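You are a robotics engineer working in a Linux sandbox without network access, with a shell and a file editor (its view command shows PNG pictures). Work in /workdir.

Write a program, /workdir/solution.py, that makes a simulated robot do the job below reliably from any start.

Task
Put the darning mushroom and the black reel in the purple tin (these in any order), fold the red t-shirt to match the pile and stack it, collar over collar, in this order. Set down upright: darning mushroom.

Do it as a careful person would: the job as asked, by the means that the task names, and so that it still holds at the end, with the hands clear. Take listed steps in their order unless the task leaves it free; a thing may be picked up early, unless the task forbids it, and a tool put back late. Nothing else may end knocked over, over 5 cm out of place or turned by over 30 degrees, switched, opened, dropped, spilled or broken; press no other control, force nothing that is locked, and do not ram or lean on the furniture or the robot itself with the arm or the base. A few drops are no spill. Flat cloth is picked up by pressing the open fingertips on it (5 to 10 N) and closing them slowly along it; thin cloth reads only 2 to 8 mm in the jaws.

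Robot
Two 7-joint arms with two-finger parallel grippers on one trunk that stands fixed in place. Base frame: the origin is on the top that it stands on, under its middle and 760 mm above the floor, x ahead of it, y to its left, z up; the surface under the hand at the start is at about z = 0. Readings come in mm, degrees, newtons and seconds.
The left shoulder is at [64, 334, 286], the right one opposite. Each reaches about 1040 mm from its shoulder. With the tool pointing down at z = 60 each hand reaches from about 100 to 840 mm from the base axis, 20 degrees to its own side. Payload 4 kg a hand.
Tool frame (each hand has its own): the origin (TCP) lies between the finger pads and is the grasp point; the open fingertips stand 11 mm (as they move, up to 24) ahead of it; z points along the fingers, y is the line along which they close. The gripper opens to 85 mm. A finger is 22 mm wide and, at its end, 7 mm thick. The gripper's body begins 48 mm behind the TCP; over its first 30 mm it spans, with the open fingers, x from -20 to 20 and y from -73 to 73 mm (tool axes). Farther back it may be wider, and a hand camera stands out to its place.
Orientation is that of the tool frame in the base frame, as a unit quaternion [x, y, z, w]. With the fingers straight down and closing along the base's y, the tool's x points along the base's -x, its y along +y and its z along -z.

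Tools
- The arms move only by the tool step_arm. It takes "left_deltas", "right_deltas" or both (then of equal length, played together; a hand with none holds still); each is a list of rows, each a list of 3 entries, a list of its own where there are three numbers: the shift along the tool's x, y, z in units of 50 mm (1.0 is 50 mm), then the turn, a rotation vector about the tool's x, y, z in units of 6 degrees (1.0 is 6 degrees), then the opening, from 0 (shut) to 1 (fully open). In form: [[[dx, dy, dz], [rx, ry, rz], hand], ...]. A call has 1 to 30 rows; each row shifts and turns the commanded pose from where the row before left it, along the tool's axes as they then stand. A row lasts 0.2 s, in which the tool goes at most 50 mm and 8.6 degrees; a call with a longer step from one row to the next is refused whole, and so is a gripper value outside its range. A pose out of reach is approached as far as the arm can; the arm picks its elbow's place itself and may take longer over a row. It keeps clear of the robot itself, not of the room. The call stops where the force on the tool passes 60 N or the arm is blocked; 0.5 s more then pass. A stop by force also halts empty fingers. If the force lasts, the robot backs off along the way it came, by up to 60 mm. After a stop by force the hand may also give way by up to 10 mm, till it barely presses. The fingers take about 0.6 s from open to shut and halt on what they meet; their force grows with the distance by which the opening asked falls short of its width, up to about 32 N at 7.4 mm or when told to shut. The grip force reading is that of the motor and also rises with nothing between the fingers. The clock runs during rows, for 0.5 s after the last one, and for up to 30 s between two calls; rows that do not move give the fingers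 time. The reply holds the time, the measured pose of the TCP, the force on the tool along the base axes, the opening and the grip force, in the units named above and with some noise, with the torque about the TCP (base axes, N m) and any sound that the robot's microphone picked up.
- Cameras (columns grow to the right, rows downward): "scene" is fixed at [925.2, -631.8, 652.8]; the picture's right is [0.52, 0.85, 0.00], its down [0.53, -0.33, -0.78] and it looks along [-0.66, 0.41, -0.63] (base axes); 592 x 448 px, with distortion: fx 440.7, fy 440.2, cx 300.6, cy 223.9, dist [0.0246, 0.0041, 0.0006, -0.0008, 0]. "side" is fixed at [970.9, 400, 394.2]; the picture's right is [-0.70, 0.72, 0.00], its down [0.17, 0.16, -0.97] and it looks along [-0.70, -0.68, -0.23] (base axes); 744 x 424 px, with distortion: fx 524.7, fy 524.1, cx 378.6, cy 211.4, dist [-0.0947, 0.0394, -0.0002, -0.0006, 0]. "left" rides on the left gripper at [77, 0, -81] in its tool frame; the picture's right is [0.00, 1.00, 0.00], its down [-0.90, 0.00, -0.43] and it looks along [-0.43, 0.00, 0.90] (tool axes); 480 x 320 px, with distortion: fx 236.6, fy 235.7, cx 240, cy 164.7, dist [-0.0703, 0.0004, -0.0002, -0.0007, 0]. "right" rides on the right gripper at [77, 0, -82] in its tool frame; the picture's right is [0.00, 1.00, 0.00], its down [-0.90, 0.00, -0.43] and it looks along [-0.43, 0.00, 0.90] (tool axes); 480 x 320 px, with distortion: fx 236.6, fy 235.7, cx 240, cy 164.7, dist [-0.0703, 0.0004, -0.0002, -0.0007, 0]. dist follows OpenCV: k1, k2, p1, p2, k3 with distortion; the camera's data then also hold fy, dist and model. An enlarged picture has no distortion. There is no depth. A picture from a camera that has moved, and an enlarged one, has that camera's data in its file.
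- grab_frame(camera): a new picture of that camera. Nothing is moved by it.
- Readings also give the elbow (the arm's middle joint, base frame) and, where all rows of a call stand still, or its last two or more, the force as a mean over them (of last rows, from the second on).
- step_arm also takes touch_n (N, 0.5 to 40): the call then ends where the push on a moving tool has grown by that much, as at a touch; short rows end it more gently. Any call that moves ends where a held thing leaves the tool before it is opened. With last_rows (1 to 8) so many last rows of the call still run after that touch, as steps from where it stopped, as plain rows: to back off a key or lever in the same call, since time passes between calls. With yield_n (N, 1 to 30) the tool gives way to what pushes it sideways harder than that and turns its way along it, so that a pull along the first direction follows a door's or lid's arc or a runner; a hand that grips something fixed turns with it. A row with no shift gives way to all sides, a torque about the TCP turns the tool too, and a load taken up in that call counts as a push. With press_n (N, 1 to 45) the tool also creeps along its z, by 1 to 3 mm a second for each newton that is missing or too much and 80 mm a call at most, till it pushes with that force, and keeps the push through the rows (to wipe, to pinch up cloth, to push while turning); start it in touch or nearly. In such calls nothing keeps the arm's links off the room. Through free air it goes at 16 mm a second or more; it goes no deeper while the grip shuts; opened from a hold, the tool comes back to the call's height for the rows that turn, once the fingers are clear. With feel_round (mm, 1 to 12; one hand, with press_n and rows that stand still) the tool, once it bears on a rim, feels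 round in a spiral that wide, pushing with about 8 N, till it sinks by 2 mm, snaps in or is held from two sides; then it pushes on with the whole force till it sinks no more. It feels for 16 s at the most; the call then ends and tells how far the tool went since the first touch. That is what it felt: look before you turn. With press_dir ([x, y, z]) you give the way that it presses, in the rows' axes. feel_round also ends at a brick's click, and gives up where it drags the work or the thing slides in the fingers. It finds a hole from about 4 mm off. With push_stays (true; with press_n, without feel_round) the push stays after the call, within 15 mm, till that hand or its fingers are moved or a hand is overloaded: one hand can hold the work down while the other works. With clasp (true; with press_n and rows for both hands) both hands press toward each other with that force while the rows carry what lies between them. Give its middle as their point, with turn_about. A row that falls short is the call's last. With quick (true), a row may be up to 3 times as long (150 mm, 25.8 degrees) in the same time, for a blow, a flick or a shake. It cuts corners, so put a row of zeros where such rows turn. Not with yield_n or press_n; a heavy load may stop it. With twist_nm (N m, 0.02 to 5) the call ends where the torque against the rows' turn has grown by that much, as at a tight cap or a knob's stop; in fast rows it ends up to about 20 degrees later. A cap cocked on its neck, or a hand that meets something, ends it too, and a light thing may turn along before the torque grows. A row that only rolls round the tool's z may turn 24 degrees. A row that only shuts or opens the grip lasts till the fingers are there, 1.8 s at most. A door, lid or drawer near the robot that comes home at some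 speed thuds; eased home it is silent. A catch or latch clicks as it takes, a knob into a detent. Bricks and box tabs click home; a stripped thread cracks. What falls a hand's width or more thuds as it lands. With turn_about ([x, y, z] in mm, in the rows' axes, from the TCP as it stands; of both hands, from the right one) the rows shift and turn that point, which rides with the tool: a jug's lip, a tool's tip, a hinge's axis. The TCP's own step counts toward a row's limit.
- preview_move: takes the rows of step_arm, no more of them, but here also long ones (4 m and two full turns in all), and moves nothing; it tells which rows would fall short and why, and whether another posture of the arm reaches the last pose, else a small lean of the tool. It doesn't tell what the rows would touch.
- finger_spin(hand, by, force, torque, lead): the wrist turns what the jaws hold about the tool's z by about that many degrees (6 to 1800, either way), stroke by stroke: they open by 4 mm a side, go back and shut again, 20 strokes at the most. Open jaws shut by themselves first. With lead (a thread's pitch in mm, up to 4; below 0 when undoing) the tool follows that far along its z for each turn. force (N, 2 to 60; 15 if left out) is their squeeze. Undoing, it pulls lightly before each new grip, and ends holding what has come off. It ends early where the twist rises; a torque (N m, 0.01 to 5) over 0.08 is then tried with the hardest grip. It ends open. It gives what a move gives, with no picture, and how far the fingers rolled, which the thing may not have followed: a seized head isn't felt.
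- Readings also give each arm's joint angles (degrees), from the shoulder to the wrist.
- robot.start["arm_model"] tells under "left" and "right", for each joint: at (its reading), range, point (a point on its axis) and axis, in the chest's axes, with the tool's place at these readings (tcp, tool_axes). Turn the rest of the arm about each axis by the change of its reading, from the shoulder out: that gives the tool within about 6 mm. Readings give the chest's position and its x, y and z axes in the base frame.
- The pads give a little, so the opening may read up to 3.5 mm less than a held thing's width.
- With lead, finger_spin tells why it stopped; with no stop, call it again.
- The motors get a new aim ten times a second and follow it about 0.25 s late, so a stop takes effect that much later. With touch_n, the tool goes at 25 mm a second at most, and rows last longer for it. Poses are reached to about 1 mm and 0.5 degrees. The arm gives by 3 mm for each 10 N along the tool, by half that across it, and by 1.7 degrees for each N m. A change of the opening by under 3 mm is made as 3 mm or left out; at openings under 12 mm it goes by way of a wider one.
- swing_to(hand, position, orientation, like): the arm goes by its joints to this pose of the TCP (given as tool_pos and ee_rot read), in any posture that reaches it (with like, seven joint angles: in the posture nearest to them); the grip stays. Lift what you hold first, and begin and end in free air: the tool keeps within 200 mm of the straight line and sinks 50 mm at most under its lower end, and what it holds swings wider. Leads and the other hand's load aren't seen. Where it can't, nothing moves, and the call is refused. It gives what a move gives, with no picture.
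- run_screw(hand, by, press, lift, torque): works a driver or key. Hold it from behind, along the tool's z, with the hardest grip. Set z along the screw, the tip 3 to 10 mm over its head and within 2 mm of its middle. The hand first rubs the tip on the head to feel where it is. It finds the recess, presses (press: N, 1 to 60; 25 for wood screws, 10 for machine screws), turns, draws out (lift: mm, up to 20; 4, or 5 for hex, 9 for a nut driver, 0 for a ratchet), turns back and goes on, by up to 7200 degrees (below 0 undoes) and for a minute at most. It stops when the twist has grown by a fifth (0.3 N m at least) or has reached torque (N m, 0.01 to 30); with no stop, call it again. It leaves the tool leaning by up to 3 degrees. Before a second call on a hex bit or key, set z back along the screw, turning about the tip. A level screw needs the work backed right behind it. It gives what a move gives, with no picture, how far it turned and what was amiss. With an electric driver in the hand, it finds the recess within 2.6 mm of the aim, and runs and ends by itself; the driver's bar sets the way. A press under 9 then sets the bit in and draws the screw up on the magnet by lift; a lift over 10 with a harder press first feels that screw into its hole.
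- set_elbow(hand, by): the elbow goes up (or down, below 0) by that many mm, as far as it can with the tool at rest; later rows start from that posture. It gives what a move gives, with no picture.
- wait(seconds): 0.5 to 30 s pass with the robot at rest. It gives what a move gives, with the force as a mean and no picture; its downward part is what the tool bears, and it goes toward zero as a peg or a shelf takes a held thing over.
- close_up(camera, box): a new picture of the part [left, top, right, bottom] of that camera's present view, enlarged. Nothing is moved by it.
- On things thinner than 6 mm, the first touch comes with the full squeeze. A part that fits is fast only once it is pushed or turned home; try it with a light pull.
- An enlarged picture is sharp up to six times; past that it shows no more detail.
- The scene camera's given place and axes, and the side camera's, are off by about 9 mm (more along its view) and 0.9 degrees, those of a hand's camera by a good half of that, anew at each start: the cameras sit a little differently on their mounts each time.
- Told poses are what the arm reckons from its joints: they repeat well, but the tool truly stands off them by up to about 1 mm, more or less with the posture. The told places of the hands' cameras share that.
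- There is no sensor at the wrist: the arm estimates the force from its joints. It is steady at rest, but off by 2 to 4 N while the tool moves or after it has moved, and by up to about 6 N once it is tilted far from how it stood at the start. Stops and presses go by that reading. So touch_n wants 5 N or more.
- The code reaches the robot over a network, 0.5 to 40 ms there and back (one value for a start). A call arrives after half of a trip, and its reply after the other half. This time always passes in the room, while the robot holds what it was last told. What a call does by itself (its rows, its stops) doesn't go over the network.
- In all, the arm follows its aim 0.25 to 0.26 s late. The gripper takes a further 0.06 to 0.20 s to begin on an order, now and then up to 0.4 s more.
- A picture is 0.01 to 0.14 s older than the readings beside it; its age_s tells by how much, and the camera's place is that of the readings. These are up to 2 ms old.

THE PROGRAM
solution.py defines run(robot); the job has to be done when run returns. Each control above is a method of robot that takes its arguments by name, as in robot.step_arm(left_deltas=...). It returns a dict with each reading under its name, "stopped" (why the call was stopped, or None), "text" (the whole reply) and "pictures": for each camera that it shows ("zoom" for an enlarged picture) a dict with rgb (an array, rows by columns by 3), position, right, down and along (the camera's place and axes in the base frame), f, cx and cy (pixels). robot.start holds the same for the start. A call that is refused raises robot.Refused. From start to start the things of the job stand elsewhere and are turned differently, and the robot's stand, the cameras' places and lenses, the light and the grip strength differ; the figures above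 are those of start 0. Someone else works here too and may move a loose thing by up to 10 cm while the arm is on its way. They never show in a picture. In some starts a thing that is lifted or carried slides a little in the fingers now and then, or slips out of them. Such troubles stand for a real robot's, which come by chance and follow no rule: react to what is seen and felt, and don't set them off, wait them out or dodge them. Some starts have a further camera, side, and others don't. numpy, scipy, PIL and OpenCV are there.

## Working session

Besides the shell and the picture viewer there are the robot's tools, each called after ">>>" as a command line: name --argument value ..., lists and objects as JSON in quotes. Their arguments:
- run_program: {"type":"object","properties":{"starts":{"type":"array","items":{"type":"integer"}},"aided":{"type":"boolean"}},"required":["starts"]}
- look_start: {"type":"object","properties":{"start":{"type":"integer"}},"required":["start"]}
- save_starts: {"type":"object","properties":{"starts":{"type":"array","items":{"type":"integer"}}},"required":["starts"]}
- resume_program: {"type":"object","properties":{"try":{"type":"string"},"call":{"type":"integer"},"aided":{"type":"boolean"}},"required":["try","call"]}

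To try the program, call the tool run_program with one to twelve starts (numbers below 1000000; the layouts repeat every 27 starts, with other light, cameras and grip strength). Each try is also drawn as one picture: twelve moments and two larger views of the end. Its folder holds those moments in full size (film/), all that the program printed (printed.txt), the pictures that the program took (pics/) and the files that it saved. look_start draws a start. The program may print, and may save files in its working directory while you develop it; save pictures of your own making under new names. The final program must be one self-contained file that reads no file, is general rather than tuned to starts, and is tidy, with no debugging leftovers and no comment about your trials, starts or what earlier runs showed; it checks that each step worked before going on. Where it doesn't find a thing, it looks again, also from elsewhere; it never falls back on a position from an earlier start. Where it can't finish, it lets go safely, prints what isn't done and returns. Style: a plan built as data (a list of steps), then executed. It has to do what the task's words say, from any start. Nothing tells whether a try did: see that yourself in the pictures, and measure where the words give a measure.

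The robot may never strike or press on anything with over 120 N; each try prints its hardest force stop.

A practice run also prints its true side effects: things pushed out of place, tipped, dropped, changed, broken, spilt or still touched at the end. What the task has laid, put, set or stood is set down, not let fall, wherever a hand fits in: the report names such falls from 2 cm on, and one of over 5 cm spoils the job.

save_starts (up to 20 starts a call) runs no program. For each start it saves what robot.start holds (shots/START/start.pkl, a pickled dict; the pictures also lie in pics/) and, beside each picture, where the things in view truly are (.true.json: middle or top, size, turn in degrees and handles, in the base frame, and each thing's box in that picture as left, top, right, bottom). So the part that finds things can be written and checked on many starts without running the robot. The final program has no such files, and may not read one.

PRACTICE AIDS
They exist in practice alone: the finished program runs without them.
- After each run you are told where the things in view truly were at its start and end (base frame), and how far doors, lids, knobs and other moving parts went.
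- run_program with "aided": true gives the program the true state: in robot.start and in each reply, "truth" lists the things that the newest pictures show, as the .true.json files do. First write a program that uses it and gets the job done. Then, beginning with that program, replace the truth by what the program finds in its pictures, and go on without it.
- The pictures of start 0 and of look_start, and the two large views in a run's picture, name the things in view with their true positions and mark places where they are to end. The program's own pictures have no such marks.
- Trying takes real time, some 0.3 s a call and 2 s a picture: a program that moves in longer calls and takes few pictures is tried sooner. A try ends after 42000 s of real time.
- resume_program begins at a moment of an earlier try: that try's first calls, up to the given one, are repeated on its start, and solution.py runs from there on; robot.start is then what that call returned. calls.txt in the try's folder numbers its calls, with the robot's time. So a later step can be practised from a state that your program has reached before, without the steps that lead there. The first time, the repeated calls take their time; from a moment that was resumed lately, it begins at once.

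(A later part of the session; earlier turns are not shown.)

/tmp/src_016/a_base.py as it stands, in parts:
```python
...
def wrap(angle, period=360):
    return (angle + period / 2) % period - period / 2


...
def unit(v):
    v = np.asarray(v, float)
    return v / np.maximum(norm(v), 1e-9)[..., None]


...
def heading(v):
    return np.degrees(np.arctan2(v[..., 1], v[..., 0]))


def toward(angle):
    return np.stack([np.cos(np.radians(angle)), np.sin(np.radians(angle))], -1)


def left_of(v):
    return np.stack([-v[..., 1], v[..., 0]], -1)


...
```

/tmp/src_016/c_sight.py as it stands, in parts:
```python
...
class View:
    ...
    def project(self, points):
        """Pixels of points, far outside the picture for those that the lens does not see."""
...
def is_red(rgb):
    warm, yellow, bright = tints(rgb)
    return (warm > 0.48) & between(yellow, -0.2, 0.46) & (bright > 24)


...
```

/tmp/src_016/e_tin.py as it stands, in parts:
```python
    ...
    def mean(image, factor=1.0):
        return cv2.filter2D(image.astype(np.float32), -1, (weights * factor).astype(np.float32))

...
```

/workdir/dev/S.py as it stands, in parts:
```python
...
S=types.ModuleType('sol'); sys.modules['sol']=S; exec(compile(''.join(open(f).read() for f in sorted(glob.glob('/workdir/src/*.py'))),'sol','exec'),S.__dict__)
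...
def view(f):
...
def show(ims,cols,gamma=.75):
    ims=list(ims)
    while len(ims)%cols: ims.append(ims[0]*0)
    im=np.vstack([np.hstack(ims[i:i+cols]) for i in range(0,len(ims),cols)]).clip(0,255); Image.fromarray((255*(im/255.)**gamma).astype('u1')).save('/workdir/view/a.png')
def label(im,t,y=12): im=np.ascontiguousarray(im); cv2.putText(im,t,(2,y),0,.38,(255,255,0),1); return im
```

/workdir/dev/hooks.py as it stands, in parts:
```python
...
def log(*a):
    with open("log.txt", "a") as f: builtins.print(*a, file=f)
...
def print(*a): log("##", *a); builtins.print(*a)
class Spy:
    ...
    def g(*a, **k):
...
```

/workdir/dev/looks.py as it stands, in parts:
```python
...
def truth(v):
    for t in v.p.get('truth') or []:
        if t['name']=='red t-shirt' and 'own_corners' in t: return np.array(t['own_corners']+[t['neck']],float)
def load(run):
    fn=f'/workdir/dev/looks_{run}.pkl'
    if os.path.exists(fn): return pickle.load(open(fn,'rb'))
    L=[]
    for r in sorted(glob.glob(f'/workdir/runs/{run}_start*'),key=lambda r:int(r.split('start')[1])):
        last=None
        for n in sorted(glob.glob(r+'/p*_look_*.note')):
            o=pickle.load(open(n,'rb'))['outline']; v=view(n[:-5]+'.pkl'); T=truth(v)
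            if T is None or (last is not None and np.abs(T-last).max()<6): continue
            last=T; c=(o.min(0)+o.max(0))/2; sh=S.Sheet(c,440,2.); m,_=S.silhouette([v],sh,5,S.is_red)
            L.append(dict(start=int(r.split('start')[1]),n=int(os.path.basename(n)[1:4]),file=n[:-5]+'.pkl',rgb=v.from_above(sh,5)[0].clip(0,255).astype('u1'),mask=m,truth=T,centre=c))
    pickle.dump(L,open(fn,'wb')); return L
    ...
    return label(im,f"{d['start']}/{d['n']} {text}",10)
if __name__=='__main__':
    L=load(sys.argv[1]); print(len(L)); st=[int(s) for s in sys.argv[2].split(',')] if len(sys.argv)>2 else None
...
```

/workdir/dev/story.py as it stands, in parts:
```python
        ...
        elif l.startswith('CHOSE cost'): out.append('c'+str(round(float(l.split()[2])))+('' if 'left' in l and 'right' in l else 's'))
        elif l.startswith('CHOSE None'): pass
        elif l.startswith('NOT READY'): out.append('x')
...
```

```bash
cd /workdir; cat dev/S.py; python3 dev/story.py 016; sed -n 1,400p runs/016_start21/log.txt | grep -n -A60 "TRY relayings" | head -120 | cut -c1-260
```

```text
import sys,glob,types,pickle,os,numpy as np,cv2
from PIL import Image
S=types.ModuleType('sol'); sys.modules['sol']=S; exec(compile(''.join(open(f).read() for f in sorted(glob.glob('/workdir/src/*.py'))),'sol','exec'),S.__dict__)
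_pl={}; WB=True; CAL=not os.environ.get('NOCAL'); OFF=pickle.load(open('/workdir/dev/offsets.pkl','rb'))
def view(f):
    p=pickle.load(open(f,'rb')); cam=f[:-4].split('_')[-1].lstrip('z'); st=int(f.split('start')[1].split('/')[0]); gp=f'/workdir/shots/{st}/start.pkl'
    v=S.View(p,p['gains'] if 'gains' in p else S.white_gains(pickle.load(open(gp,'rb'))['pictures'][cam]['rgb']) if os.path.exists(gp) and WB else 1.)
    if cam in S.HANDS and 'pose' in p and CAL: v.position+=S.axes_of(p['pose'][cam])@p.get('offset',OFF.get((st,cam),np.zeros(3)))
    v.T={}; v.p=p; v.name=f.split('start')[1].replace('.pkl','')
    for t in p.get('truth') or []:
        if 'centre' in t: v.T[t['name']]=t
    cam=f[:-4].split('_')[-1]; cam=cam[1:] if cam[0]=='z' else cam; v.cam=cam; v.zoom=f[:-4].split('_')[-1][0]=='z'
    if 'pose' in p:
        i=int(f.split('start')[1].split('/')[0])%27
        if i not in _pl: _pl[i]=S.Planner(pickle.load(open(f'/workdir/shots/{i}/start.pkl','rb')))
        for h,pose in p['pose'].items():
            first=len(S.HAND_BALLS)*(h==cam); v.hide_balls(_pl[i].balls(h,pose)[first:],S.RADII[first:])
            if h==cam: v.hide_fingers(pose)
    return v
def show(ims,cols,gamma=.75):
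    ims=list(ims)
    while len(ims)%cols: ims.append(ims[0]*0)
    im=np.vstack([np.hstack(ims[i:i+cols]) for i in range(0,len(ims),cols)]).clip(0,255); Image.fromarray((255*(im/255.)**gamma).astype('u1')).save('/workdir/view/a.png')
def label(im,t,y=12): im=np.ascontiguousarray(im); cv2.putText(im,t,(2,y),0,.38,(255,255,0),1); return im
1: |23 c6s |29 c1 |42 L4 B c9 |55 L0 F c10 |66 L0 B no(r1.76,e30.0) c13 |80 L8 B c13 |91 L0 B no(r1.57,e9.6) c22 |105 L0 F c9 x c10 |119 L0 B no(r2.69,e30.0) c22 |130 L0 F c1 |141 L4 B c12 |155 L1 c12 |165 L0 B no(r1.15,e30.0) c27 |177 L0 F c25 x c25 |188 L0 B no(r3.05,e14.3) c30 |202 L1 c23 |212 L0 B OK(r0.62,e16.2) <side1> |214 c5
9: |23 c4s |30 c6 |41 L1 c21 |52 L2 c8 |65 L0 F c22 |76 L0 B no(r1.14,e30.0) c20 |87 L2 c19 |98 L0 B no(r0.48,e30.0) c16 |112 L0 B no(r1.17,e7.7) c26 |123 L0 B no(r2.42,e8.6) c2 |134 L0 no(r4.32,e30.0) c19 |147 L0 B no(r0.69,e30.0) c24 |159 L0 B no(r2.31,e30.0) c32 |171 L0 B no(r2.08,e30.0) c29 |182 L2 c27 |192 L2 c26 |205 L0 B no(r0.65,e30.0) c31
10: |23 c4s |29 c0 |42 L4 B c11 |56 L2 c8 |66 L0 B no(r1.91,e30.0) c10 |80 L9 B c7 |94 L0 B no(r2.31,e7.1) c18 |108 L2 c13 |121 L9 B c25 |135 L9 F! c22 #did_not_reach_its_pose |144 c6s |150 c0 |160 L5 F c10 |174 L7 F c18 |188 L0 F c20 |202 L0 F c5s |209 c0 |219 L5 B c12
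11: |26 c5s |32 c2 |42 L4 F! c11 x c11 x c12 x c13 x c14 x c3s |49 c1 |59 L4 B c12 |73 L0 B no(r1.62,e30.0) c8 |85 L1 c2 |98 L0 B no(r2.04,e17.1) c8 |112 L0 B OK(r0.54,e5.8) <side1> |117 c0 #_not_where_it_was_seen <side1> |125 c0 |136 c0s |143 <side-1> |145 c9 |156 <hem> |157 c4 |167 <stack> |170 c2 |180 #not_of_the_pile's_size |184 c7s |191 c2 |201 c0 |214 L1 c2 |227 L0 B no(r1.65,e6.9) c7
13: #_not_where_it_was_seen |29 c6s |35 c9 |45 L1 c4 |58 L0 B OK(r0.86,e9.3) <side1> |63 c11 |73 <side-1> |77 c0s |83 c0s |91 <hem> |94 c2 |104 <stack> |108 c9 |118 c1 #_come_into_the_fingers <stack> |125 |128 F! ###_all_steps_are_done
14: |23 c5s |29 c4 |42 L2 c3 |55 L0 B OK(r0.32,e9.2) <side1> |60 c5 |70 <side-1> |71 c0s |77 c0s |84 c0s |90 <hem> |91 c4 |101 <stack> |105 c6 #_come_into_the_fingers <stack> |113 c14 |123 #not_of_the_pile's_size |127 c6s |133 c6 |143 L4 B c24 |154 L3 c19 |167 L0 B no(r0.73,e30.0) c16 |181 L0 B no(r2.16,e30.0) c3 |192 L4 F c16 |203 L2 c4 |216 L0 B no(r0.41,e30.0) c10
17: |23 c6s |29 c7 |39 L5 F c16 |51 L2 c4 |64 L0 B no(r1.19,e6.7) c10 |78 L0 B OK(r0.61,e8.3) <side1> |83 c8 |93 <side-1> |95 c0s |102 c0s |109 <hem> |110 #not_of_the_pile's_size |113 c5s |119 c7 |129 L4 F c14 |141 L1 c4 |154 L0 B OK(r0.72,e6.9) <side1> |159 c5 |169 <side-1> |170 c0s |176 c0s |182 c0s |188 c0s |194 c0s #oes_not_stay_folded_in |202 c4s |209 c5 |219 L4 c5 |232 L0 B no(r2.56,e30.0) c12
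18: |23 c4s |30 c8 |40 L4 B c3s |47 c3 |57 c8 |70 L0 B no(r1.84,e30.0) c23 |82 L0 B no(r0.87,e30.0) c8 |96 L0 B OK(r0.43,e7.2) <side1> |101 c7 |111 <side-1> |112 c0s |118 <hem> |119 #not_of_the_pile's_size |122 L9 B c6s |129 c2 |139 L4 B c21 |151 L0 B no(r0.89,e30.0) c9 |165 L0 B OK(r1.00,e6.6) <side1> |170 c11 |180 <side-1> |181 c0s |187 c0s |193 c0s |199 c0s |205 <hem> |206 #not_of_the_pile's_size |209 c5s |215 c7
19: |23 c5s |29 c9 |39 L2 c5 |52 L0 B OK(r0.61,e7.8) <side1> |57 c6 |67 <side-1> |68 c0s |74 c0s |80 <hem> |81 c6 |92 <stack> |96 c7 #_come_into_the_fingers <stack> |104 #not_of_the_pile's_size |107 c6s |114 c7 |125 c5 |138 L0 B OK(r0.67,e10.5) <side1> |143 c21s |152 c0s |161 c0s |170 <side-1> |174 c3s |181 c0s |189 <hem> |191 c7 |202 <stack> |206 c13 |217 #not_of_the_pile's_size |221 c5s #_is_not_in_the_fingers |228 c6s
21: |23 c5s |29 c2 |42 L4 B c8 |56 L0 F c17 |68 L2 c8 |81 L0 B no(r2.27,e10.7) c9 |92 L0 B no(r1.49,e9.6) c15 |106 L0 B no(r1.10,e8.9) c9 |120 L0 B no(r1.76,e15.7) c18 |134 L0 F c3 |145 L5 F c8 |159 L2 c18 |172 L2 c17 |185 L0 B OK(r1.11,e8.3) <side1> |190 c8 |200 <side-1> |204 c3 |214 <hem> |217 c7 |227 #not_of_the_pile's_size |230 c6s |237 c1 |247 L5 F c8
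22: |23 c5s |29 c2 |39 L1 c3 |52 L2 c8 |65 L0 B no(r0.49,e15.9) c9 |79 L0 F c7 |93 L0 B no(r1.44,e7.2) c9 |105 L0 B no(r1.13,e6.5) c13 |119 L0 B OK(r0.73,e8.4) <side1> |124 c4 |134 <side-1> |138 c1 |149 <hem> |150 c8 |160 <stack> |163 c3 #_come_into_the_fingers <stack> |170 c10 #_come_into_the_fingers <stack> |177 c10 #_come_into_the_fingers <stack> |184 #not_of_the_pile's_size |187 c5s |193 c5s |199 c4s
23: |23 c6s |29 c3 |39 L4 B c8 |51 L0 F c9 |65 L0 B no(r1.11,e16.7) c11 |76 L0 B OK(r0.89,e12.7) <side1> |79 c0 |89 c0s |98 <side-1> |102 c2 |112 <hem> |114 c9 |124 <stack> |127 c2 #_come_into_the_fingers <stack> |134 c11 #_come_into_the_fingers <stack> |142 c19 #_come_into_the_fingers <stack> |149 c28 #_come_into_the_fingers <stack> |156 c36 #_come_into_the_fingers #_the_shirt_on_the_pile
105:TRY relayings
106-CHOSE cost 7.9 span 339 left [215, -48] in -40 -> [88, -56, 15] right [499, 66] in -147 -> [257, -349, 15] stroke -150 cpu 0.8
107-  . ready t=191.1 swing [14s] l [203 -31 180 50 7 2] F[2 0 0] g40.6 j[79 18 6 106 6 57 -126] like[74 18 0 106 0 57 -124]
108-  . ready t=202.5 swing [32s] r [515 77 180 123 -3 -2] F[-1 0 0] g30.4 j[41 50 -1 49 0 85 81] like[42 50 0 49 0 85 82]
109-  . ready t=203.8 n3 [6s] l [203 -31 69 50 7 2] F[0 0 -2] g40.6 j[79 29 6 115 7 37 -128] | r [516 77 68 123 -3 -2] F[0 0 -1] g40.6 j[41 55 0 59 0 70 82] 
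110-  PREVIEW 25 every row is in reach
111-PINCH {'left': (3, 0.5), 'right': (3, 0.5)}
112-CORR p044_pinch_left.pkl [-6, 3]
113-CORR p045_pinch_right.pkl [-1, 3]
114-  . pinch t=204.9 n2 [3s] l [198 -28 37 50 7 2] F[1 0 0] g40.6 j[80 33 6 117 7 31 -130] | r [515 80 36 123 -3 -2] F[0 0 0] g40.6 j[41 57 0 60 0 67 82] 
115-  . pinch t=207.1 n8 [44s] l [198 -28 1 50 6 2] F[0 0 4] g41.0 j[80 38 7 118 7 25 -130] | r [515 81 1 123 -3 -2] F[0 -1 2] g41.0 j[41 60 -1 61 0 63 81] 
116-  . pinch t=209.0 n7 [71s] l [211 -40 2 50 6 2] F[-2 1 3] g2.0 j[78 38 6 116 6 26 -128] | r [502 72 4 123 -3 -2] F[0 2 6] g2.7 j[42 58 -1 66 0 59 81] 
117-  . stretch t=210.5 n4 [52s] l [211 -39 81 50 7 -5] F[1 -2 -2] g2.0 j[75 25 5 120 5 29 -125] | r [499 70 82 123 -3 -2] F[0 0 0] g2.7 j[42 52 0 63 0 68 81] 
118-  . stretch t=211.8 n4 [61s] l [197 -45 81 50 7 -5] F[1 -1 0] g2.0 j[78 25 6 120 6 29 -128] | r [514 75 81 123 -3 -2] F[0 1 -1] g2.7 j[41 54 0 59 0 71 82] 
119-STRETCH 339 -> 339
120-  . carry t=218.2 n27 [234s] l [601 241 472 -32 16 -9] F[3 -1 -1] g2.3 j[12 22 16 48 -15 94 30] | r [770 -53 471 41 42 14] F[2 -1 -2] g2.3 j[30 32 18 47 -11 58 25] 
121-  . carry t=224.0 n26 [181s] l [87 -57 16 -33 -26 16] F[1 0 0] g2.3 j[63 51 -12 94 -12 60 -32] | r [256 -350 16 41 -22 -20] F[1 2 1] g2.3 j[33 41 24 129 -2 39 32] 
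122-  . letgo t=227.6 n12 [108s] l [59 -73 82 -32 -25 16] F[-1 -1 0] g30.4 j[66 44 -13 91 -13 68 -38] | r [226 -366 81 41 -22 -20] F[0 0 0] g30.4 j[36 28 29 133 5 47 30] 
123-  . look t=228.9 n3 [15s] l [58 -74 181 -32 -25 16] F[0 -1 -1] g30.4 j[66 36 -13 86 -13 81 -42] | r [227 -366 181 41 -22 -20] F[0 1 2] g30.4 j[41 12 32 126 10 69 27] 
124-  . look t=231.9 swing [9s] l [329 62 420 -45 0 0] F[-1 -1 -2] g30.4 j[42 10 -4 71 1 100 -1] like[45 10 0 71 0 100 0]
125-  . look t=235.9 swing [11s] r [237 -120 478 25 18 5] F[0 0 0] g30.4 j[60 -14 -4 85 13 96 -36] like[67 -14 0 85 0 96 -42]
126-  . look t=236.8 n1 [3s] l [328 61 420 -45 0 0] F[-1 -1 -2] g30.4 j[42 10 -4 71 1 100 -1] | r [237 -120 478 25 18 5] F[0 0 0] g40.6 j[60 -14 -4 86 13 96 -36] 
127-  . look t=239.1 swing [6s] l [264 15 480 -32 11 -19] F[0 -1 0] g30.4 j[53 -7 -2 81 -2 84 -24] like[56 -7 0 81 0 84 -24]
128-  . look t=241.7 swing [7s] r [389 -140 420 30 0 0] F[-1 0 0] g40.6 j[30 10 0 71 0 100 0] like[30 10 0 71 0 100 0]
129-  . look t=242.6 n1 [2s] l [263 15 479 -32 11 -19] F[0 -1 0] g40.6 j[53 -7 -2 81 -2 84 -24] | r [389 -140 420 30 0 0] F[-1 0 0] g40.6 j[30 9 0 71 0 100 0] 
130-  . look t=243.7 swing [3s] l [262 11 480 -32 11 -19] F[1 -2 -2] g40.6 j[53 -7 -2 81 -2 84 -24] like[57 -7 0 81 0 84 -24]
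131-  . look t=245.1 swing [4s] r [427 -232 420 15 0 0] F[-1 0 -1] g40.6 j[16 9 2 71 0 100 0] like[15 10 0 71 0 100 0]
132-  . look t=246.7 swing [5s] l [261 76 480 -32 11 -26] F[-2 -2 0] g40.6 j[50 -18 7 92 -9 80 -11] like[38 -17 0 92 0 81 -6]
133-LOOK p056_look_left.pkl t=246.7 wall=3004 spread 0.91 truth [[208, -366, 27], [394, -261, 2], [540, 24, 5], [55, -65, 10], [282, 65, 2]] 0.93 33.0
134-LIE (0, [354, -358], 100, 2.2, [('hem', 1), ('cuff', 1), ('cuff', -1)])
135-NECK p057_face_zleft.pkl 0.117 true face -1
136:TRY relayings
137-CHOSE cost 16.6 span 339 left [105, -106] in 37 -> [88, -56, 16] right [216, -362] in 69 -> [257, -349, 14] stroke -150 cpu 1.3
138-  . ready t=251.9 swing [13s] r [201 -377 180 -21 -27 14] F[-2 3 -1] g40.6 j[-22 14 2 123 -2 74 4] like[-24 14 0 123 0 74 2]
139-  . ready t=255.4 swing [11s] l [85 -112 179 -53 -22 22] F[0 0 0] g40.6 j[70 44 -11 69 -10 93 -24] like[75 44 0 69 0 94 -22]
140-  . ready t=256.5 n3 [4s] l [85 -112 76 -54 -22 36] F[-2 0 -2] g40.6 j[74 63 -9 56 -7 100 -26] | r [200 -378 74 -21 -27 14] F[-2 3 2] g40.6 j[-24 29 0 130 -2 52 4] 
141-  PREVIEW 27 every row is in reach
142-PINCH {'left': (3, 0.5), 'right': (3, 0.5)}
143-CORR p058_pinch_left.pkl [-1, -2]
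144-CORR p059_pinch_right.pkl [14, 6]
145-  . pinch t=257.7 n2 [3s] l [84 -114 44 -54 -22 36] F[-2 0 1] g40.6 j[74 66 -9 56 -6 97 -25] | r [215 -372 42 -21 -27 14] F[-2 3 0] g40.6 j[-22 35 -1 129 -4 46 4] 
146-  . pinch t=259.9 n8 [31s] l [84 -114 7 -54 -22 36] F[-1 2 4] g40.2 j[74 70 -9 56 -6 94 -24] | r [215 -372 6 -21 -27 14] F[0 3 6] g40.6 j[-22 41 -1 130 -4 40 4] 
147-  . pinch t=261.8 n7 [61s] l [97 -104 9 -53 -22 36] F[-4 -2 2] g2.7 j[72 69 -8 58 -6 94 -23] | r [221 -355 7 -21 -27 14] F[-2 2 0] g2.0 j[-21 41 -2 130 -6 40 2] 
148-  . stretch t=263.2 n4 [46s] l [98 -103 87 -53 -29 29] F[0 -1 -2] g2.7 j[66 58 -12 65 -10 93 -20] | r [222 -355 88 -21 -26 14] F[-2 3 0] g2.0 j[-20 27 -2 128 -5 55 1] 
149-  . stretch t=265.0 n6 [66s] l [86 -78 87 -53 -29 29] F[0 -2 0] g2.7 j[66 55 -12 73 -10 88 -19] | r [234 -381 87 -21 -27 15] F[-3 5 0] g2.0 j[-23 29 0 124 -3 58 4] 
150-STRETCH 339 -> 339
151-  . carry t=270.8 n25 [204s] l [586 232 462 -47 14 -7] F[2 -3 -2] g2.7 j[16 21 16 50 -12 95 43] | r [755 -61 462 -14 39 14] F[-1 -1 -2] g2.0 j[16 32 -13 45 11 62 -40] 
152-  . carry t=276.3 n25 [200s] l [89 -56 16 -47 -25 26] F[0 -1 0] g2.7 j[69 56 -6 83 -11 74 -21] | r [257 -350 13 -15 -23 6] F[-2 3 0] g2.0 j[-20 38 -13 128 8 39 -14] 
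153-  . letgo t=280.2 n12 [98s] l [59 -73 82 -47 -25 26] F[0 -1 0] g29.6 j[72 50 -7 80 -13 81 -26] | r [228 -367 80 -15 -23 6] F[0 2 0] g30.0 j[-25 25 -14 130 6 49 -9] 
154-  . look t=281.7 n3 [4s] l [59 -73 180 -47 -25 26] F[-2 -1 -1] g29.6 j[72 43 -8 75 -13 93 -30] | r [229 -367 180 -15 -23 6] F[0 1 0] g30.0 j[-27 12 -16 122 2 71 -4] 
155-  . look t=284.1 swing [7s] l [329 62 420 -45 0 0] F[0 -2 0] g29.6 j[45 10 0 71 0 100 0] like[45 10 0 71 0 100 0]
156-  . look t=287.8 swing [12s] r [281 -155 482 10 13 8] F[1 0 -1] g30.0 j[39 -14 -1 83 2 95 -30] like[41 -14 0 83 0 95 -31]
157-  . look t=288.9 n1 [4s] l [329 62 420 -45 0 0] F[1 -1 1] g29.6 j[45 10 0 71 0 100 0] | r [281 -155 482 10 13 8] F[1 0 -1] g40.2 j[39 -14 -1 83 2 95 -30] 
158-  . look t=291.2 swing [7s] l [229 36 476 -61 12 -22] F[0 -2 0] g29.6 j[57 -15 -1 89 -1 80 2] like[60 -15 0 89 0 80 1]
159-  . look t=292.1 n1 [3s] l [229 36 476 -61 12 -22] F[0 -2 0] g39.8 j[57 -15 -1 89 -1 80 2] 
160-LOOK p068_look_left.pkl t=292.1 wall=3802 spread 0.78 truth [[235, -351, 2], [467, -232, 2], [505, 57, 8], [79, -33, 2], [328, 5, 2]] 0.8 28.0
161-LIE (2, [379, -301], 113, 5.4, [('hem', 1), ('hem', -1)])
162:TRY relayings
163-CHOSE cost 8.3 span 292 left [464, -221] in 78 -> [198, 55, 14] right [248, -333] in 78 -> [98, -220, 17] stroke 160 cpu 0.8
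164-  . ready t=297.1 swing [13s] r [234 -351 180 -12 -23 8] F[-1 2 1] g40.2 j[-15 11 -2 122 -3 71 2] like[-13 11 0 122 0 71 1]
165-  . ready t=304.4 swing [21s] l [470 -242 180 168 12 -6] F[1 -1 -1] g39.8 j[59 51 4 48 5 69 134] like[58 51 0 48 0 70 134]
166-  . ready t=305.7 n3 [4s] l [470 -243 71 168 13 1] F[1 -2 -1] g39.8 j[62 61 7 46 6 68 131] | r [234 -351 73 -12 -23 9] F[-1 2 0] g40.2 j[-14 26 -2 130 -3 48 4] 
167-  PREVIEW 23 every row is in reach
168-PINCH {'left': (3, 0.5), 'right': (3, 0.5)}
169-CORR p069_pinch_left.pkl [1, 4]
170-CORR p070_pinch_right.pkl [0, 0]
171-  . pinch t=306.9 n2 [3s] l [471 -239 39 168 13 1] F[0 -1 -1] g39.8 j[62 63 6 48 6 64 130] | r [234 -351 41 -12 -23 8] F[-1 2 0] g40.2 j[-14 32 -2 132 -4 41 4] 
172-  . pinch t=309.1 n8 [29s] l [471 -239 2 168 13 1] F[0 -2 2] g39.8 j[62 65 6 50 7 60 130] | r [234 -351 5 -12 -23 8] F[-1 2 5] g40.2 j[-14 38 -2 132 -4 34 4] 
173-  . pinch t=311.1 n7 [80s] l [474 -222 4 168 13 1] F[0 -3 3] g2.3 j[61 63 6 54 7 57 130] | r [238 -334 6 -12 -23 9] F[-1 1 3] g2.7 j[-12 38 -3 132 -5 34 3] 
174-  . stretch t=312.6 n4 [47s] l [474 -221 86 168 12 1] F[0 -3 0] g2.3 j[61 58 6 51 6 66 132] | r [238 -334 86 -12 -23 8] F[-1 3 0] g2.7 j[-12 24 -2 129 -5 51 1] 
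175-  . stretch t=313.9 n4 [43s] l [487 -216 85 168 12 1] F[-2 -4 0] g2.3 j[59 58 6 50 6 66 133] | r [225 -340 85 -12 -23 9] F[1 5 -1] g2.7 j[-13 23 -2 132 -4 49 3] 
176-STRETCH 292 -> 292
177-  . carry t=318.8 n20 [139s] l [625 -102 378 -149 19 -25] F[0 -5 -1] g2.3 j[34 34 4 50 -14 67 120] | r [525 -374 379 31 6 0] F[1 2 -1] g2.7 j[-9 16 -4 70 1 88 36] 
178-  . carry t=323.2 n19 [155s] l [197 55 15 -149 -14 1] F[1 -4 0] g2.3 j[49 35 -4 124 -17 32 113] | r [100 -218 17 31 -36 -21] F[1 6 2] g2.7 j[24 50 -28 130 12 45 -31] 
179-  . letgo t=326.6 n12 [97s] l [166 66 81 -149 -14 1] F[0 -1 -2] g30.4 j[53 23 -2 126 -16 41 108] | r [66 -208 83 31 -36 -21] F[0 2 0] g29.6 j[24 40 -36 132 3 52 -32] 
180-  . look t=328.0 n3 [13s] l [166 66 182 -149 -14 0] F[0 -1 0] g30.4 j[53 11 -1 117 -13 61 102] | r [66 -208 181 31 -36 -21] F[1 2 0] g29.6 j[16 24 -44 126 -4 73 -28] 
181-  . look t=331.4 swing [10s] r [427 -232 420 15 0 0] F[-1 2 0] g29.6 j[13 10 -2 71 0 100 0] like[15 10 0 71 0 100 0]
182-  . look t=334.3 swing [8s] l [326 -20 482 -119 0 -22] F[-1 -2 0] g30.4 j[39 7 -1 67 -17 92 77] like[40 6 0 67 0 92 79]
183-  . look t=335.2 n1 [3s] l [326 -20 482 -119 0 -22] F[-1 -2 1] g40.6 j[39 7 -1 67 -17 92 77] | r [427 -232 420 15 0 0] F[0 2 0] g29.6 j[14 10 -2 71 0 100 0] 
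184-  . look t=337.3 swing [6s] l [297 -58 481 -108 -1 -17] F[1 0 -2] g40.6 j[44 11 -8 60 -10 96 55] like[50 11 0 60 0 96 59]
185-  . look t=338.4 swing [3s] l [297 -59 482 -109 -1 -17] F[1 0 -1] g40.6 j[44 11 -8 60 -10 96 55] like[50 11 0 60 0 96 58]
186-  . look t=340.4 swing [5s] l [228 -50 485 -109 6 -19] F[0 -1 -2] g40.6 j[52 1 -12 72 -2 88 44] like[64 1 0 72 0 88 44]
187-LOOK p081_look_left.pkl t=340.4 wall=4508 spread 0.89 truth [[87, -209, 18], [186, 35, 9], [516, -47, 15], [363, -389, 12], [528, -214, 2]] 0.9 26.0
188-LIE (0, [115, -63], -22, 3.6, [('hem', 1), ('hem', -1), ('cuff', -1)])
189-NECK p082_face_zleft.pkl 0.047 true face 1
190-VERDICT False rough 2.27 (mean 3.7 p96 14 ridges 0.54) side 0.5 end 10.7 least 12.7
191:TRY relayings
192-CHOSE cost 8.9 span 292 left [199, 34] in -57 -> [198, 55, 15] right [111, -208] in -22 -> [98, -220, 16] stroke 160 cpu 0.5
193-  . ready t=349.0 swing [20s] l [181 46 180 33 -23 -19] F[-1 -1 1] g40.6 j[15 14 -24 124 -30 54 -52] like[35 12 0 124 0 57 -68]
194-  . ready t=352.4 swing [9s] r [89 -209 180 68 -10 -35] F[1 1 0] g29.6 j[72 16 -3 123 0 76 -7] like[75 17 0 123 0 76 -7]
195-  . ready t=353.5 n3 [3s] l [181 47 74 33 -23 -19] F[0 1 -1] g40.6 j[15 31 -27 131 -32 31 -42] | r [90 -209 75 68 -10 -35] F[-1 0 2] g40.2 j[72 32 -3 130 1 55 -8] 
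196-  PREVIEW 24 every row is in reach
197-PINCH {'left': (3, 0.5), 'right': (3, 0.5)}
198-CORR p083_pinch_left.pkl [-2, 0]
199-CORR p084_pinch_right.pkl [2, -14]
200-  . pinch t=354.7 n2 [3s] l [179 47 42 33 -23 -19] F[-3 -1 1] g40.6 j[15 38 -28 132 -34 24 -39] | r [91 -223 42 68 -10 -35] F[1 0 1] g40.2 j[72 37 -1 133 1 46 -6] 
201-  . pinch t=356.9 n8 [32s] l [179 47 5 33 -23 -19] F[0 -1 8] g41.0 j[14 45 -29 133 -35 16 -35] | r [91 -222 7 68 -10 -35] F[1 0 8] g40.6 j[72 44 -1 133 1 40 -6] 
202-  . pinch t=358.8 n7 [43s] l [189 32 7 33 -23 -19] F[-2 2 4] g3.1 j[16 45 -28 130 -34 19 -37] | r [107 -229 9 68 -10 -35] F[-1 0 8] g2.7 j[70 43 0 133 3 40 -5] 
203-  . stretch t=360.1 n3 [28s] l [189 32 87 33 -23 -19] F[1 -2 0] g3.1 j[13 31 -31 128 -27 33 -50] | r [108 -229 87 68 -10 -34] F[0 0 0] g2.7 j[70 29 0 132 3 55 -4] 
204-  . stretch t=361.1 n2 [23s] l [193 41 87 33 -23 -19] F[0 -3 0] g3.1 j[11 31 -31 128 -26 34 -49] | r [105 -237 88 68 -10 -34] F[1 0 0] g2.7 j[70 28 0 134 3 54 -5] 
205-STRETCH 292 -> 292
206-  . carry t=366.9 n24 [201s] l [678 -120 432 33 33 -28] F[-1 -2 -2] g3.1 j[26 33 -18 52 10 52 -73] | r [578 -395 432 68 17 0] F[0 0 0] g2.7 j[23 20 52 64 -22 88 90] 
207-  . carry t=372.3 n24 [172s] l [198 55 15 33 -19 -3] F[1 -1 1] g2.7 j[26 40 -27 123 1 31 -83] | r [99 -220 15 68 -14 -33] F[1 0 -1] g2.7 j[84 44 22 133 -18 44 21] 
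208-  . letgo t=375.8 n11 [83s] l [166 67 81 33 -19 -3] F[0 -1 0] g30.0 j[23 29 -34 126 -3 39 -85] | r [67 -207 81 68 -13 -33] F[1 0 1] g29.6 j[93 31 24 132 -15 57 12] 
209-  . look t=377.2 n3 [4s] l [167 66 179 33 -19 -3] F[1 0 0] g30.0 j[18 16 -37 118 -10 59 -82] | r [67 -207 180 68 -13 -33] F[0 0 0] g29.6 j[96 16 25 125 -8 76 3] 
210-  . look t=381.2 swing [12s] r [290 -180 485 76 8 10] F[-1 0 -1] g29.6 j[27 -12 0 81 -5 99 48] like[27 -12 0 81 0 99 50]
211-  . look t=386.1 swing [14s] l [329 61 421 -45 0 0] F[-1 -4 -1] g30.0 j[42 10 -3 70 0 100 0] like[45 10 0 71 0 100 0]
212-  . look t=387.0 n1 [3s] l [329 61 420 -45 0 0] F[-1 -4 -1] g30.0 j[42 10 -3 70 0 100 0] | r [290 -180 484 76 8 10] F[-1 0 -1] g40.2 j[27 -12 0 81 -5 99 48] 
213-LOOK p092_look_right.pkl t=387.0 wall=5186 spread 0.88 truth [[71, -195, 2], [183, 55, 5], [524, -49, 13], [357, -308, 1], [524, -219, 2]] 0.9 27.0
214-LIE (0, [120, -55], -22, 2.8, [('hem', 1), ('hem', -1)])
215-NECK p093_face_zright.pkl 0.024 true face 1
216-VERDICT False rough 1.49 (mean 2.8 p96 9 ridges 0.36) side 0.4 end 9.6 least 12.7
217:TRY relayings
218-CHOSE cost 15.4 span 292 left [200, 50] in -22 -> [198, 55, 13] right [104, -200] in -22 -> [98, -220, 15] stroke 160 cpu 0.6
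219-  . ready t=393.3 swing [15s] l [185 67 180 -112 8 10] F[0 -2 -1] g30.0 j[76 11 0 117 12 60 30] like[76 11 0 117 0 60 36]
220-  . ready t=396.1 swing [8s] r [104 -200 180 68 -35 -7] F[-1 2 1] g39.8 j[30 13 -6 129 -14 72 39] like[36 13 0 129 0 72 32]
221-  . ready t=397.2 n3 [4s] l [185 67 71 -112 8 10] F[1 -1 1] g40.2 j[78 24 2 126 15 38 24] | r [103 -200 90 68 -35 -7] F[-1 2 1] g39.8 j[29 28 -9 135 -14 51 42] 
222-  PREVIEW 28 every row is in reach
223-PINCH {'left': (3, 0.5)}
224-CORR p094_pinch_left.pkl [-2, 4]
```

```bash
cd /workdir; cat > dev/relays.py <<'EOF'
# relays.py RUNS(,) span(,) [from] : before/after of two-handed lays, the after picture turned so that the held line is on top
import sys,re; sys.path.insert(0,'/workdir/dev')
from S import *
from looks import truth
def parse(run):
    R=[]
    for r in sorted(glob.glob(f'/workdir/runs/{run}_start*'),key=lambda r:int(r.split('start')[1])):
        look=None; cur=None; kind=None
        for l in open(r+'/log.txt'):
            if l.startswith('LOOK'):
                f=r+'/'+l.split()[1]
                if cur and 'end' in cur: cur['after']=f; R.append(cur)
                cur=None; look=f; kind=None
            elif l.startswith('TRY'): kind=l.split()[1]
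            elif l.startswith('CHOSE None'): kind=None
            elif l.startswith('CHOSE cost') and 'left' in l and 'right' in l and 'span 0' not in l:
                m=re.findall(r'(left|right) (\[.*?\]) in (-?\d+) -> (\[.*?\])',l)
                cur=dict(run=run,start=int(r.split('start')[1]),before=look,kind=kind,cost=float(l.split()[2]),span=int(l.split()[4]),spots=[eval(x[1]) for x in m],inw=[int(x[2]) for x in m],land=[eval(x[3]) for x in m],stroke=int(l.split('stroke')[1].split()[0]),corr=[],carry=[],pinchF={})
            elif cur and l.startswith('CORR'): cur['corr'].append(eval(l.split('pkl')[1]))
            elif cur and l.startswith('STRETCH'): cur['got']=int(l.split()[-1])
            elif cur and l.startswith('  . '):
                P={h:(np.array(p.split(),float),np.array(F.split(),float),float(g)) for h,p,F,g in re.findall(r'([lr]) \[([-\d ]+)\] F\[([-\d ]+)\] g([\d.]+)',l)}
                if l.startswith('  . pinch'): cur.setdefault('pinch',{}).update(P)
                if l.startswith('  . stretch'): cur['str']=P
                if l.startswith('  . carry') and len(P)==2 and 'str' in cur: cur['end']=P; cur['carry'].append(P)
    return R
def top(f,origin,axis,px,size=(-90,530,310)):
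    v=view(f); u=np.linspace(size[0],size[1],px); w=np.linspace(-size[2],size[2],px)
    pts=origin+u[:,None,None]*axis+w[None,:,None]*S.left_of(axis)
    pix=v.project(np.dstack([pts,np.full(pts.shape[:2],5.)])).astype('f4')
    im=cv2.remap(v.rgb,pix,None,cv2.INTER_LINEAR); red=S.is_red(im)
    im=np.ascontiguousarray((im*(125/max(np.median(im[red][:,0]) if red.any() else 100,30))).clip(0,255).astype('u1'))
    P=lambda p:tuple(np.rint([((np.asarray(p)[:2]-origin)@S.left_of(axis)+size[2])/(2*size[2])*px,((np.asarray(p)[:2]-origin)@axis-size[0])/(size[1]-size[0])*px]).astype(int).tolist())
    T=truth(v)
    if T is not None:
        for p,col in zip(T,[(0,255,0),(0,160,0),(0,255,255),(60,120,255),(255,255,255)]): cv2.circle(im,P(p),2,col,-1)
    return im,P,T
if __name__=='__main__':
    R=[r for run in sys.argv[1].split(',') for r in parse(run)]
    from collections import Counter; print(Counter((r['kind'],r['span']) for r in R))
    R=[r for r in R if str(r['span']) in sys.argv[2].split(',')]; a=int(sys.argv[3]) if len(sys.argv)>3 else 0; px=int(os.environ.get('PX',190)); ims=[]
    print(len(R))
    for i,r in list(enumerate(R))[a:a+int(os.environ.get('N',24))]:
        sp=np.array(r['spots'],float); ax=S.left_of(S.unit(sp[1]-sp[0])); 
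        T=truth(view(r['before']))
        if T is not None and (T[:,:2].mean(0)-sp.mean(0))@ax<0: ax=-ax
        im,P,_=top(r['before'],sp.mean(0),ax,px)
        for h in 'lr': cv2.drawMarker(im,P(r['pinch'][h][0]),(255,255,0),0,6)
        ax2=-S.toward(r['stroke']); ims.append(label(im,f"{i} {r['run'][1:]}/{r['start']} g{r['pinch']['l'][2]},{r['pinch']['r'][2]} t{S.wrap(S.heading(ax2)-S.heading(ax)):.0f}",10))
        e=np.array([r['end'][h][0][:2] for h in 'lr']); im,P,T=top(r['after'],e.mean(0),ax2,px)
        for p in e: cv2.drawMarker(im,P(p),(255,255,0),0,6)
        ims.append(label(im,f"c{r['cost']:.0f} {r['got']} z{r['carry'][0]['l'][0][2]:.0f}",10))
    show(ims,int(os.environ.get('C',8)),.8)
EOF
python3 dev/relays.py 016 292
```

```text
Counter({('relayings', 339): 35, ('relayings', 292): 31, (None, 470): 27, ('relayings', 460): 12, (None, 290): 4})
31
```

View /workdir/view/a.png

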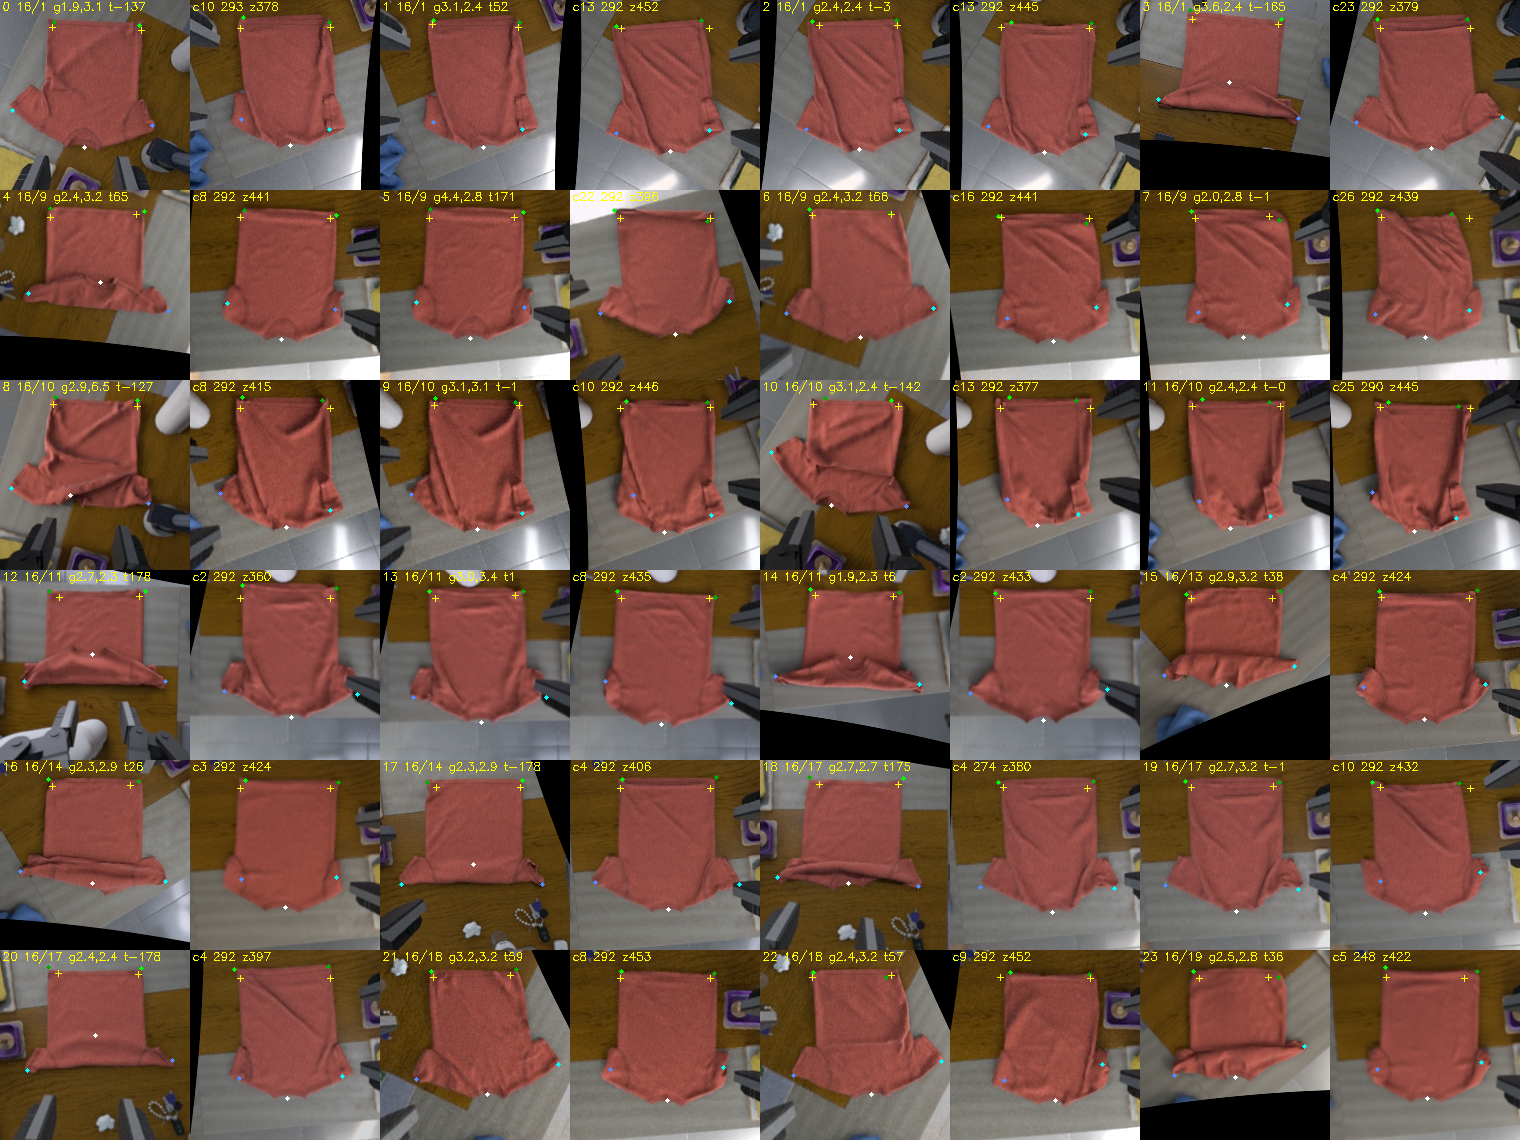

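```bash
cd /workdir; python3 dev/relays.py 016 339
```

```text
Counter({('relayings', 339): 35, ('relayings', 292): 31, (None, 470): 27, ('relayings', 460): 12, (None, 290): 4})
35
```

View /workdir/view/a.png

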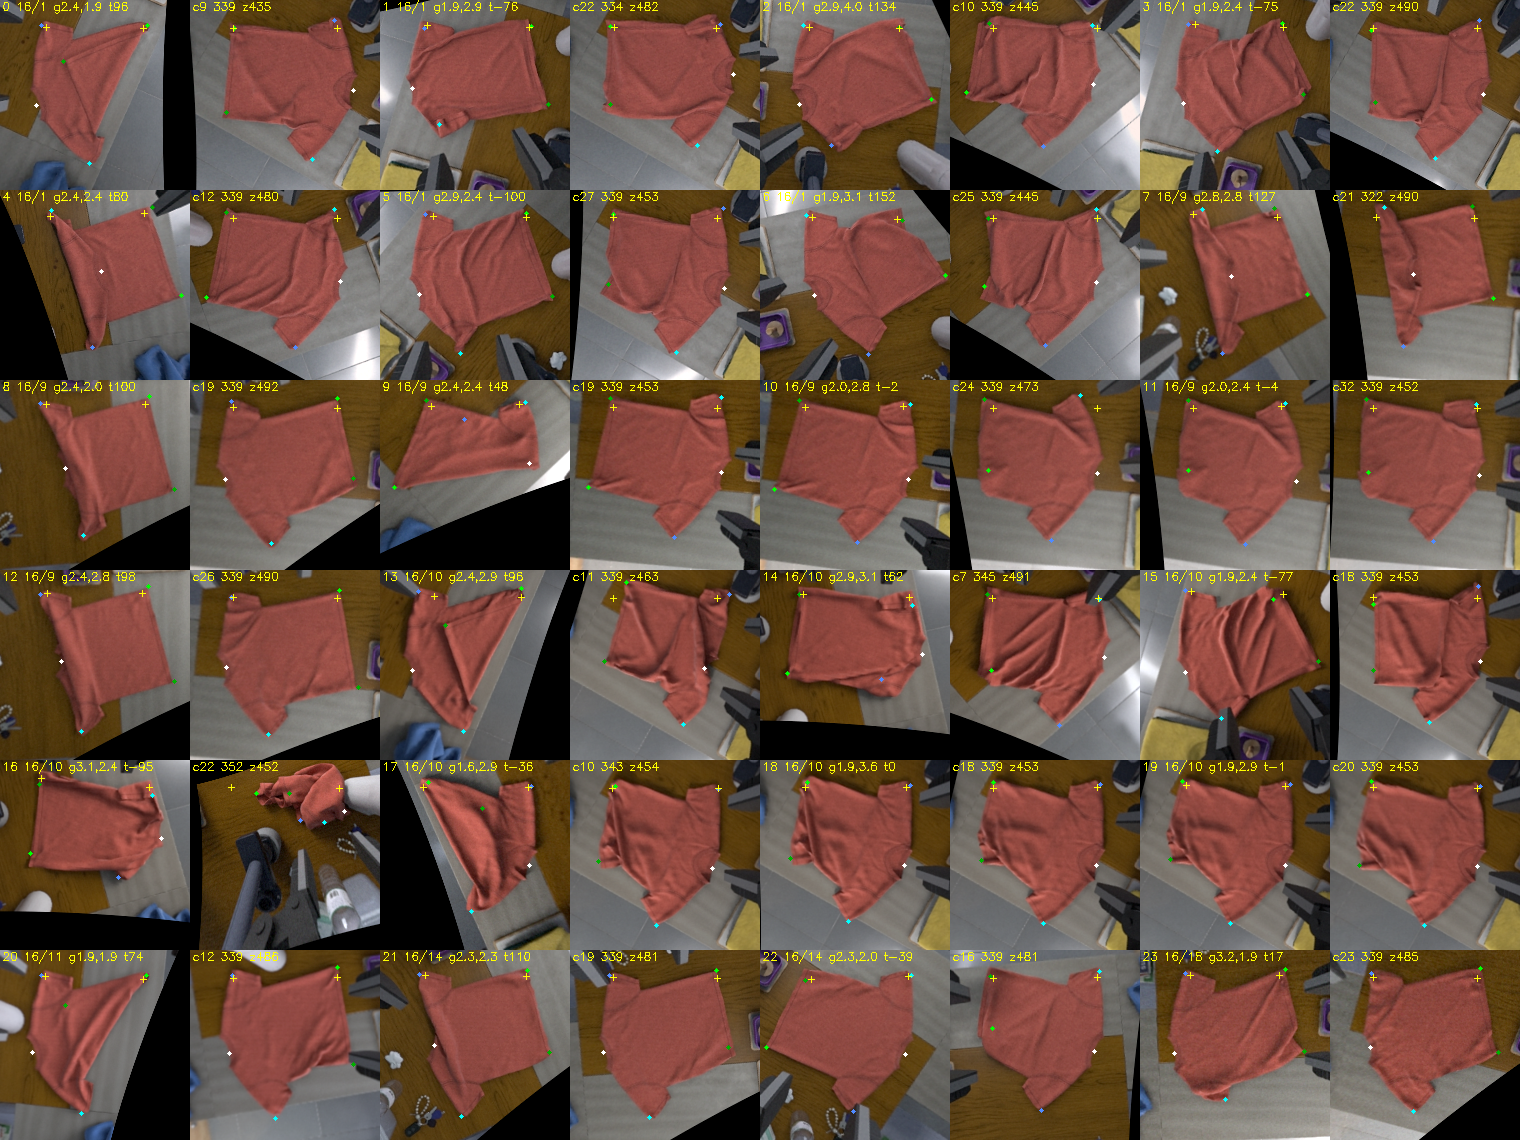

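```bash
cd /workdir; python3 dev/relays.py 016,015 460; cp view/a.png view/b.png; python3 dev/relays.py 016 470
```

```text
Counter({('relayings', 339): 59, ('relayings', 292): 58, (None, 470): 51, ('relayings', 460): 18, (None, 290): 8})
18
Counter({('relayings', 339): 35, ('relayings', 292): 31, (None, 470): 27, ('relayings', 460): 12, (None, 290): 4})
27
```

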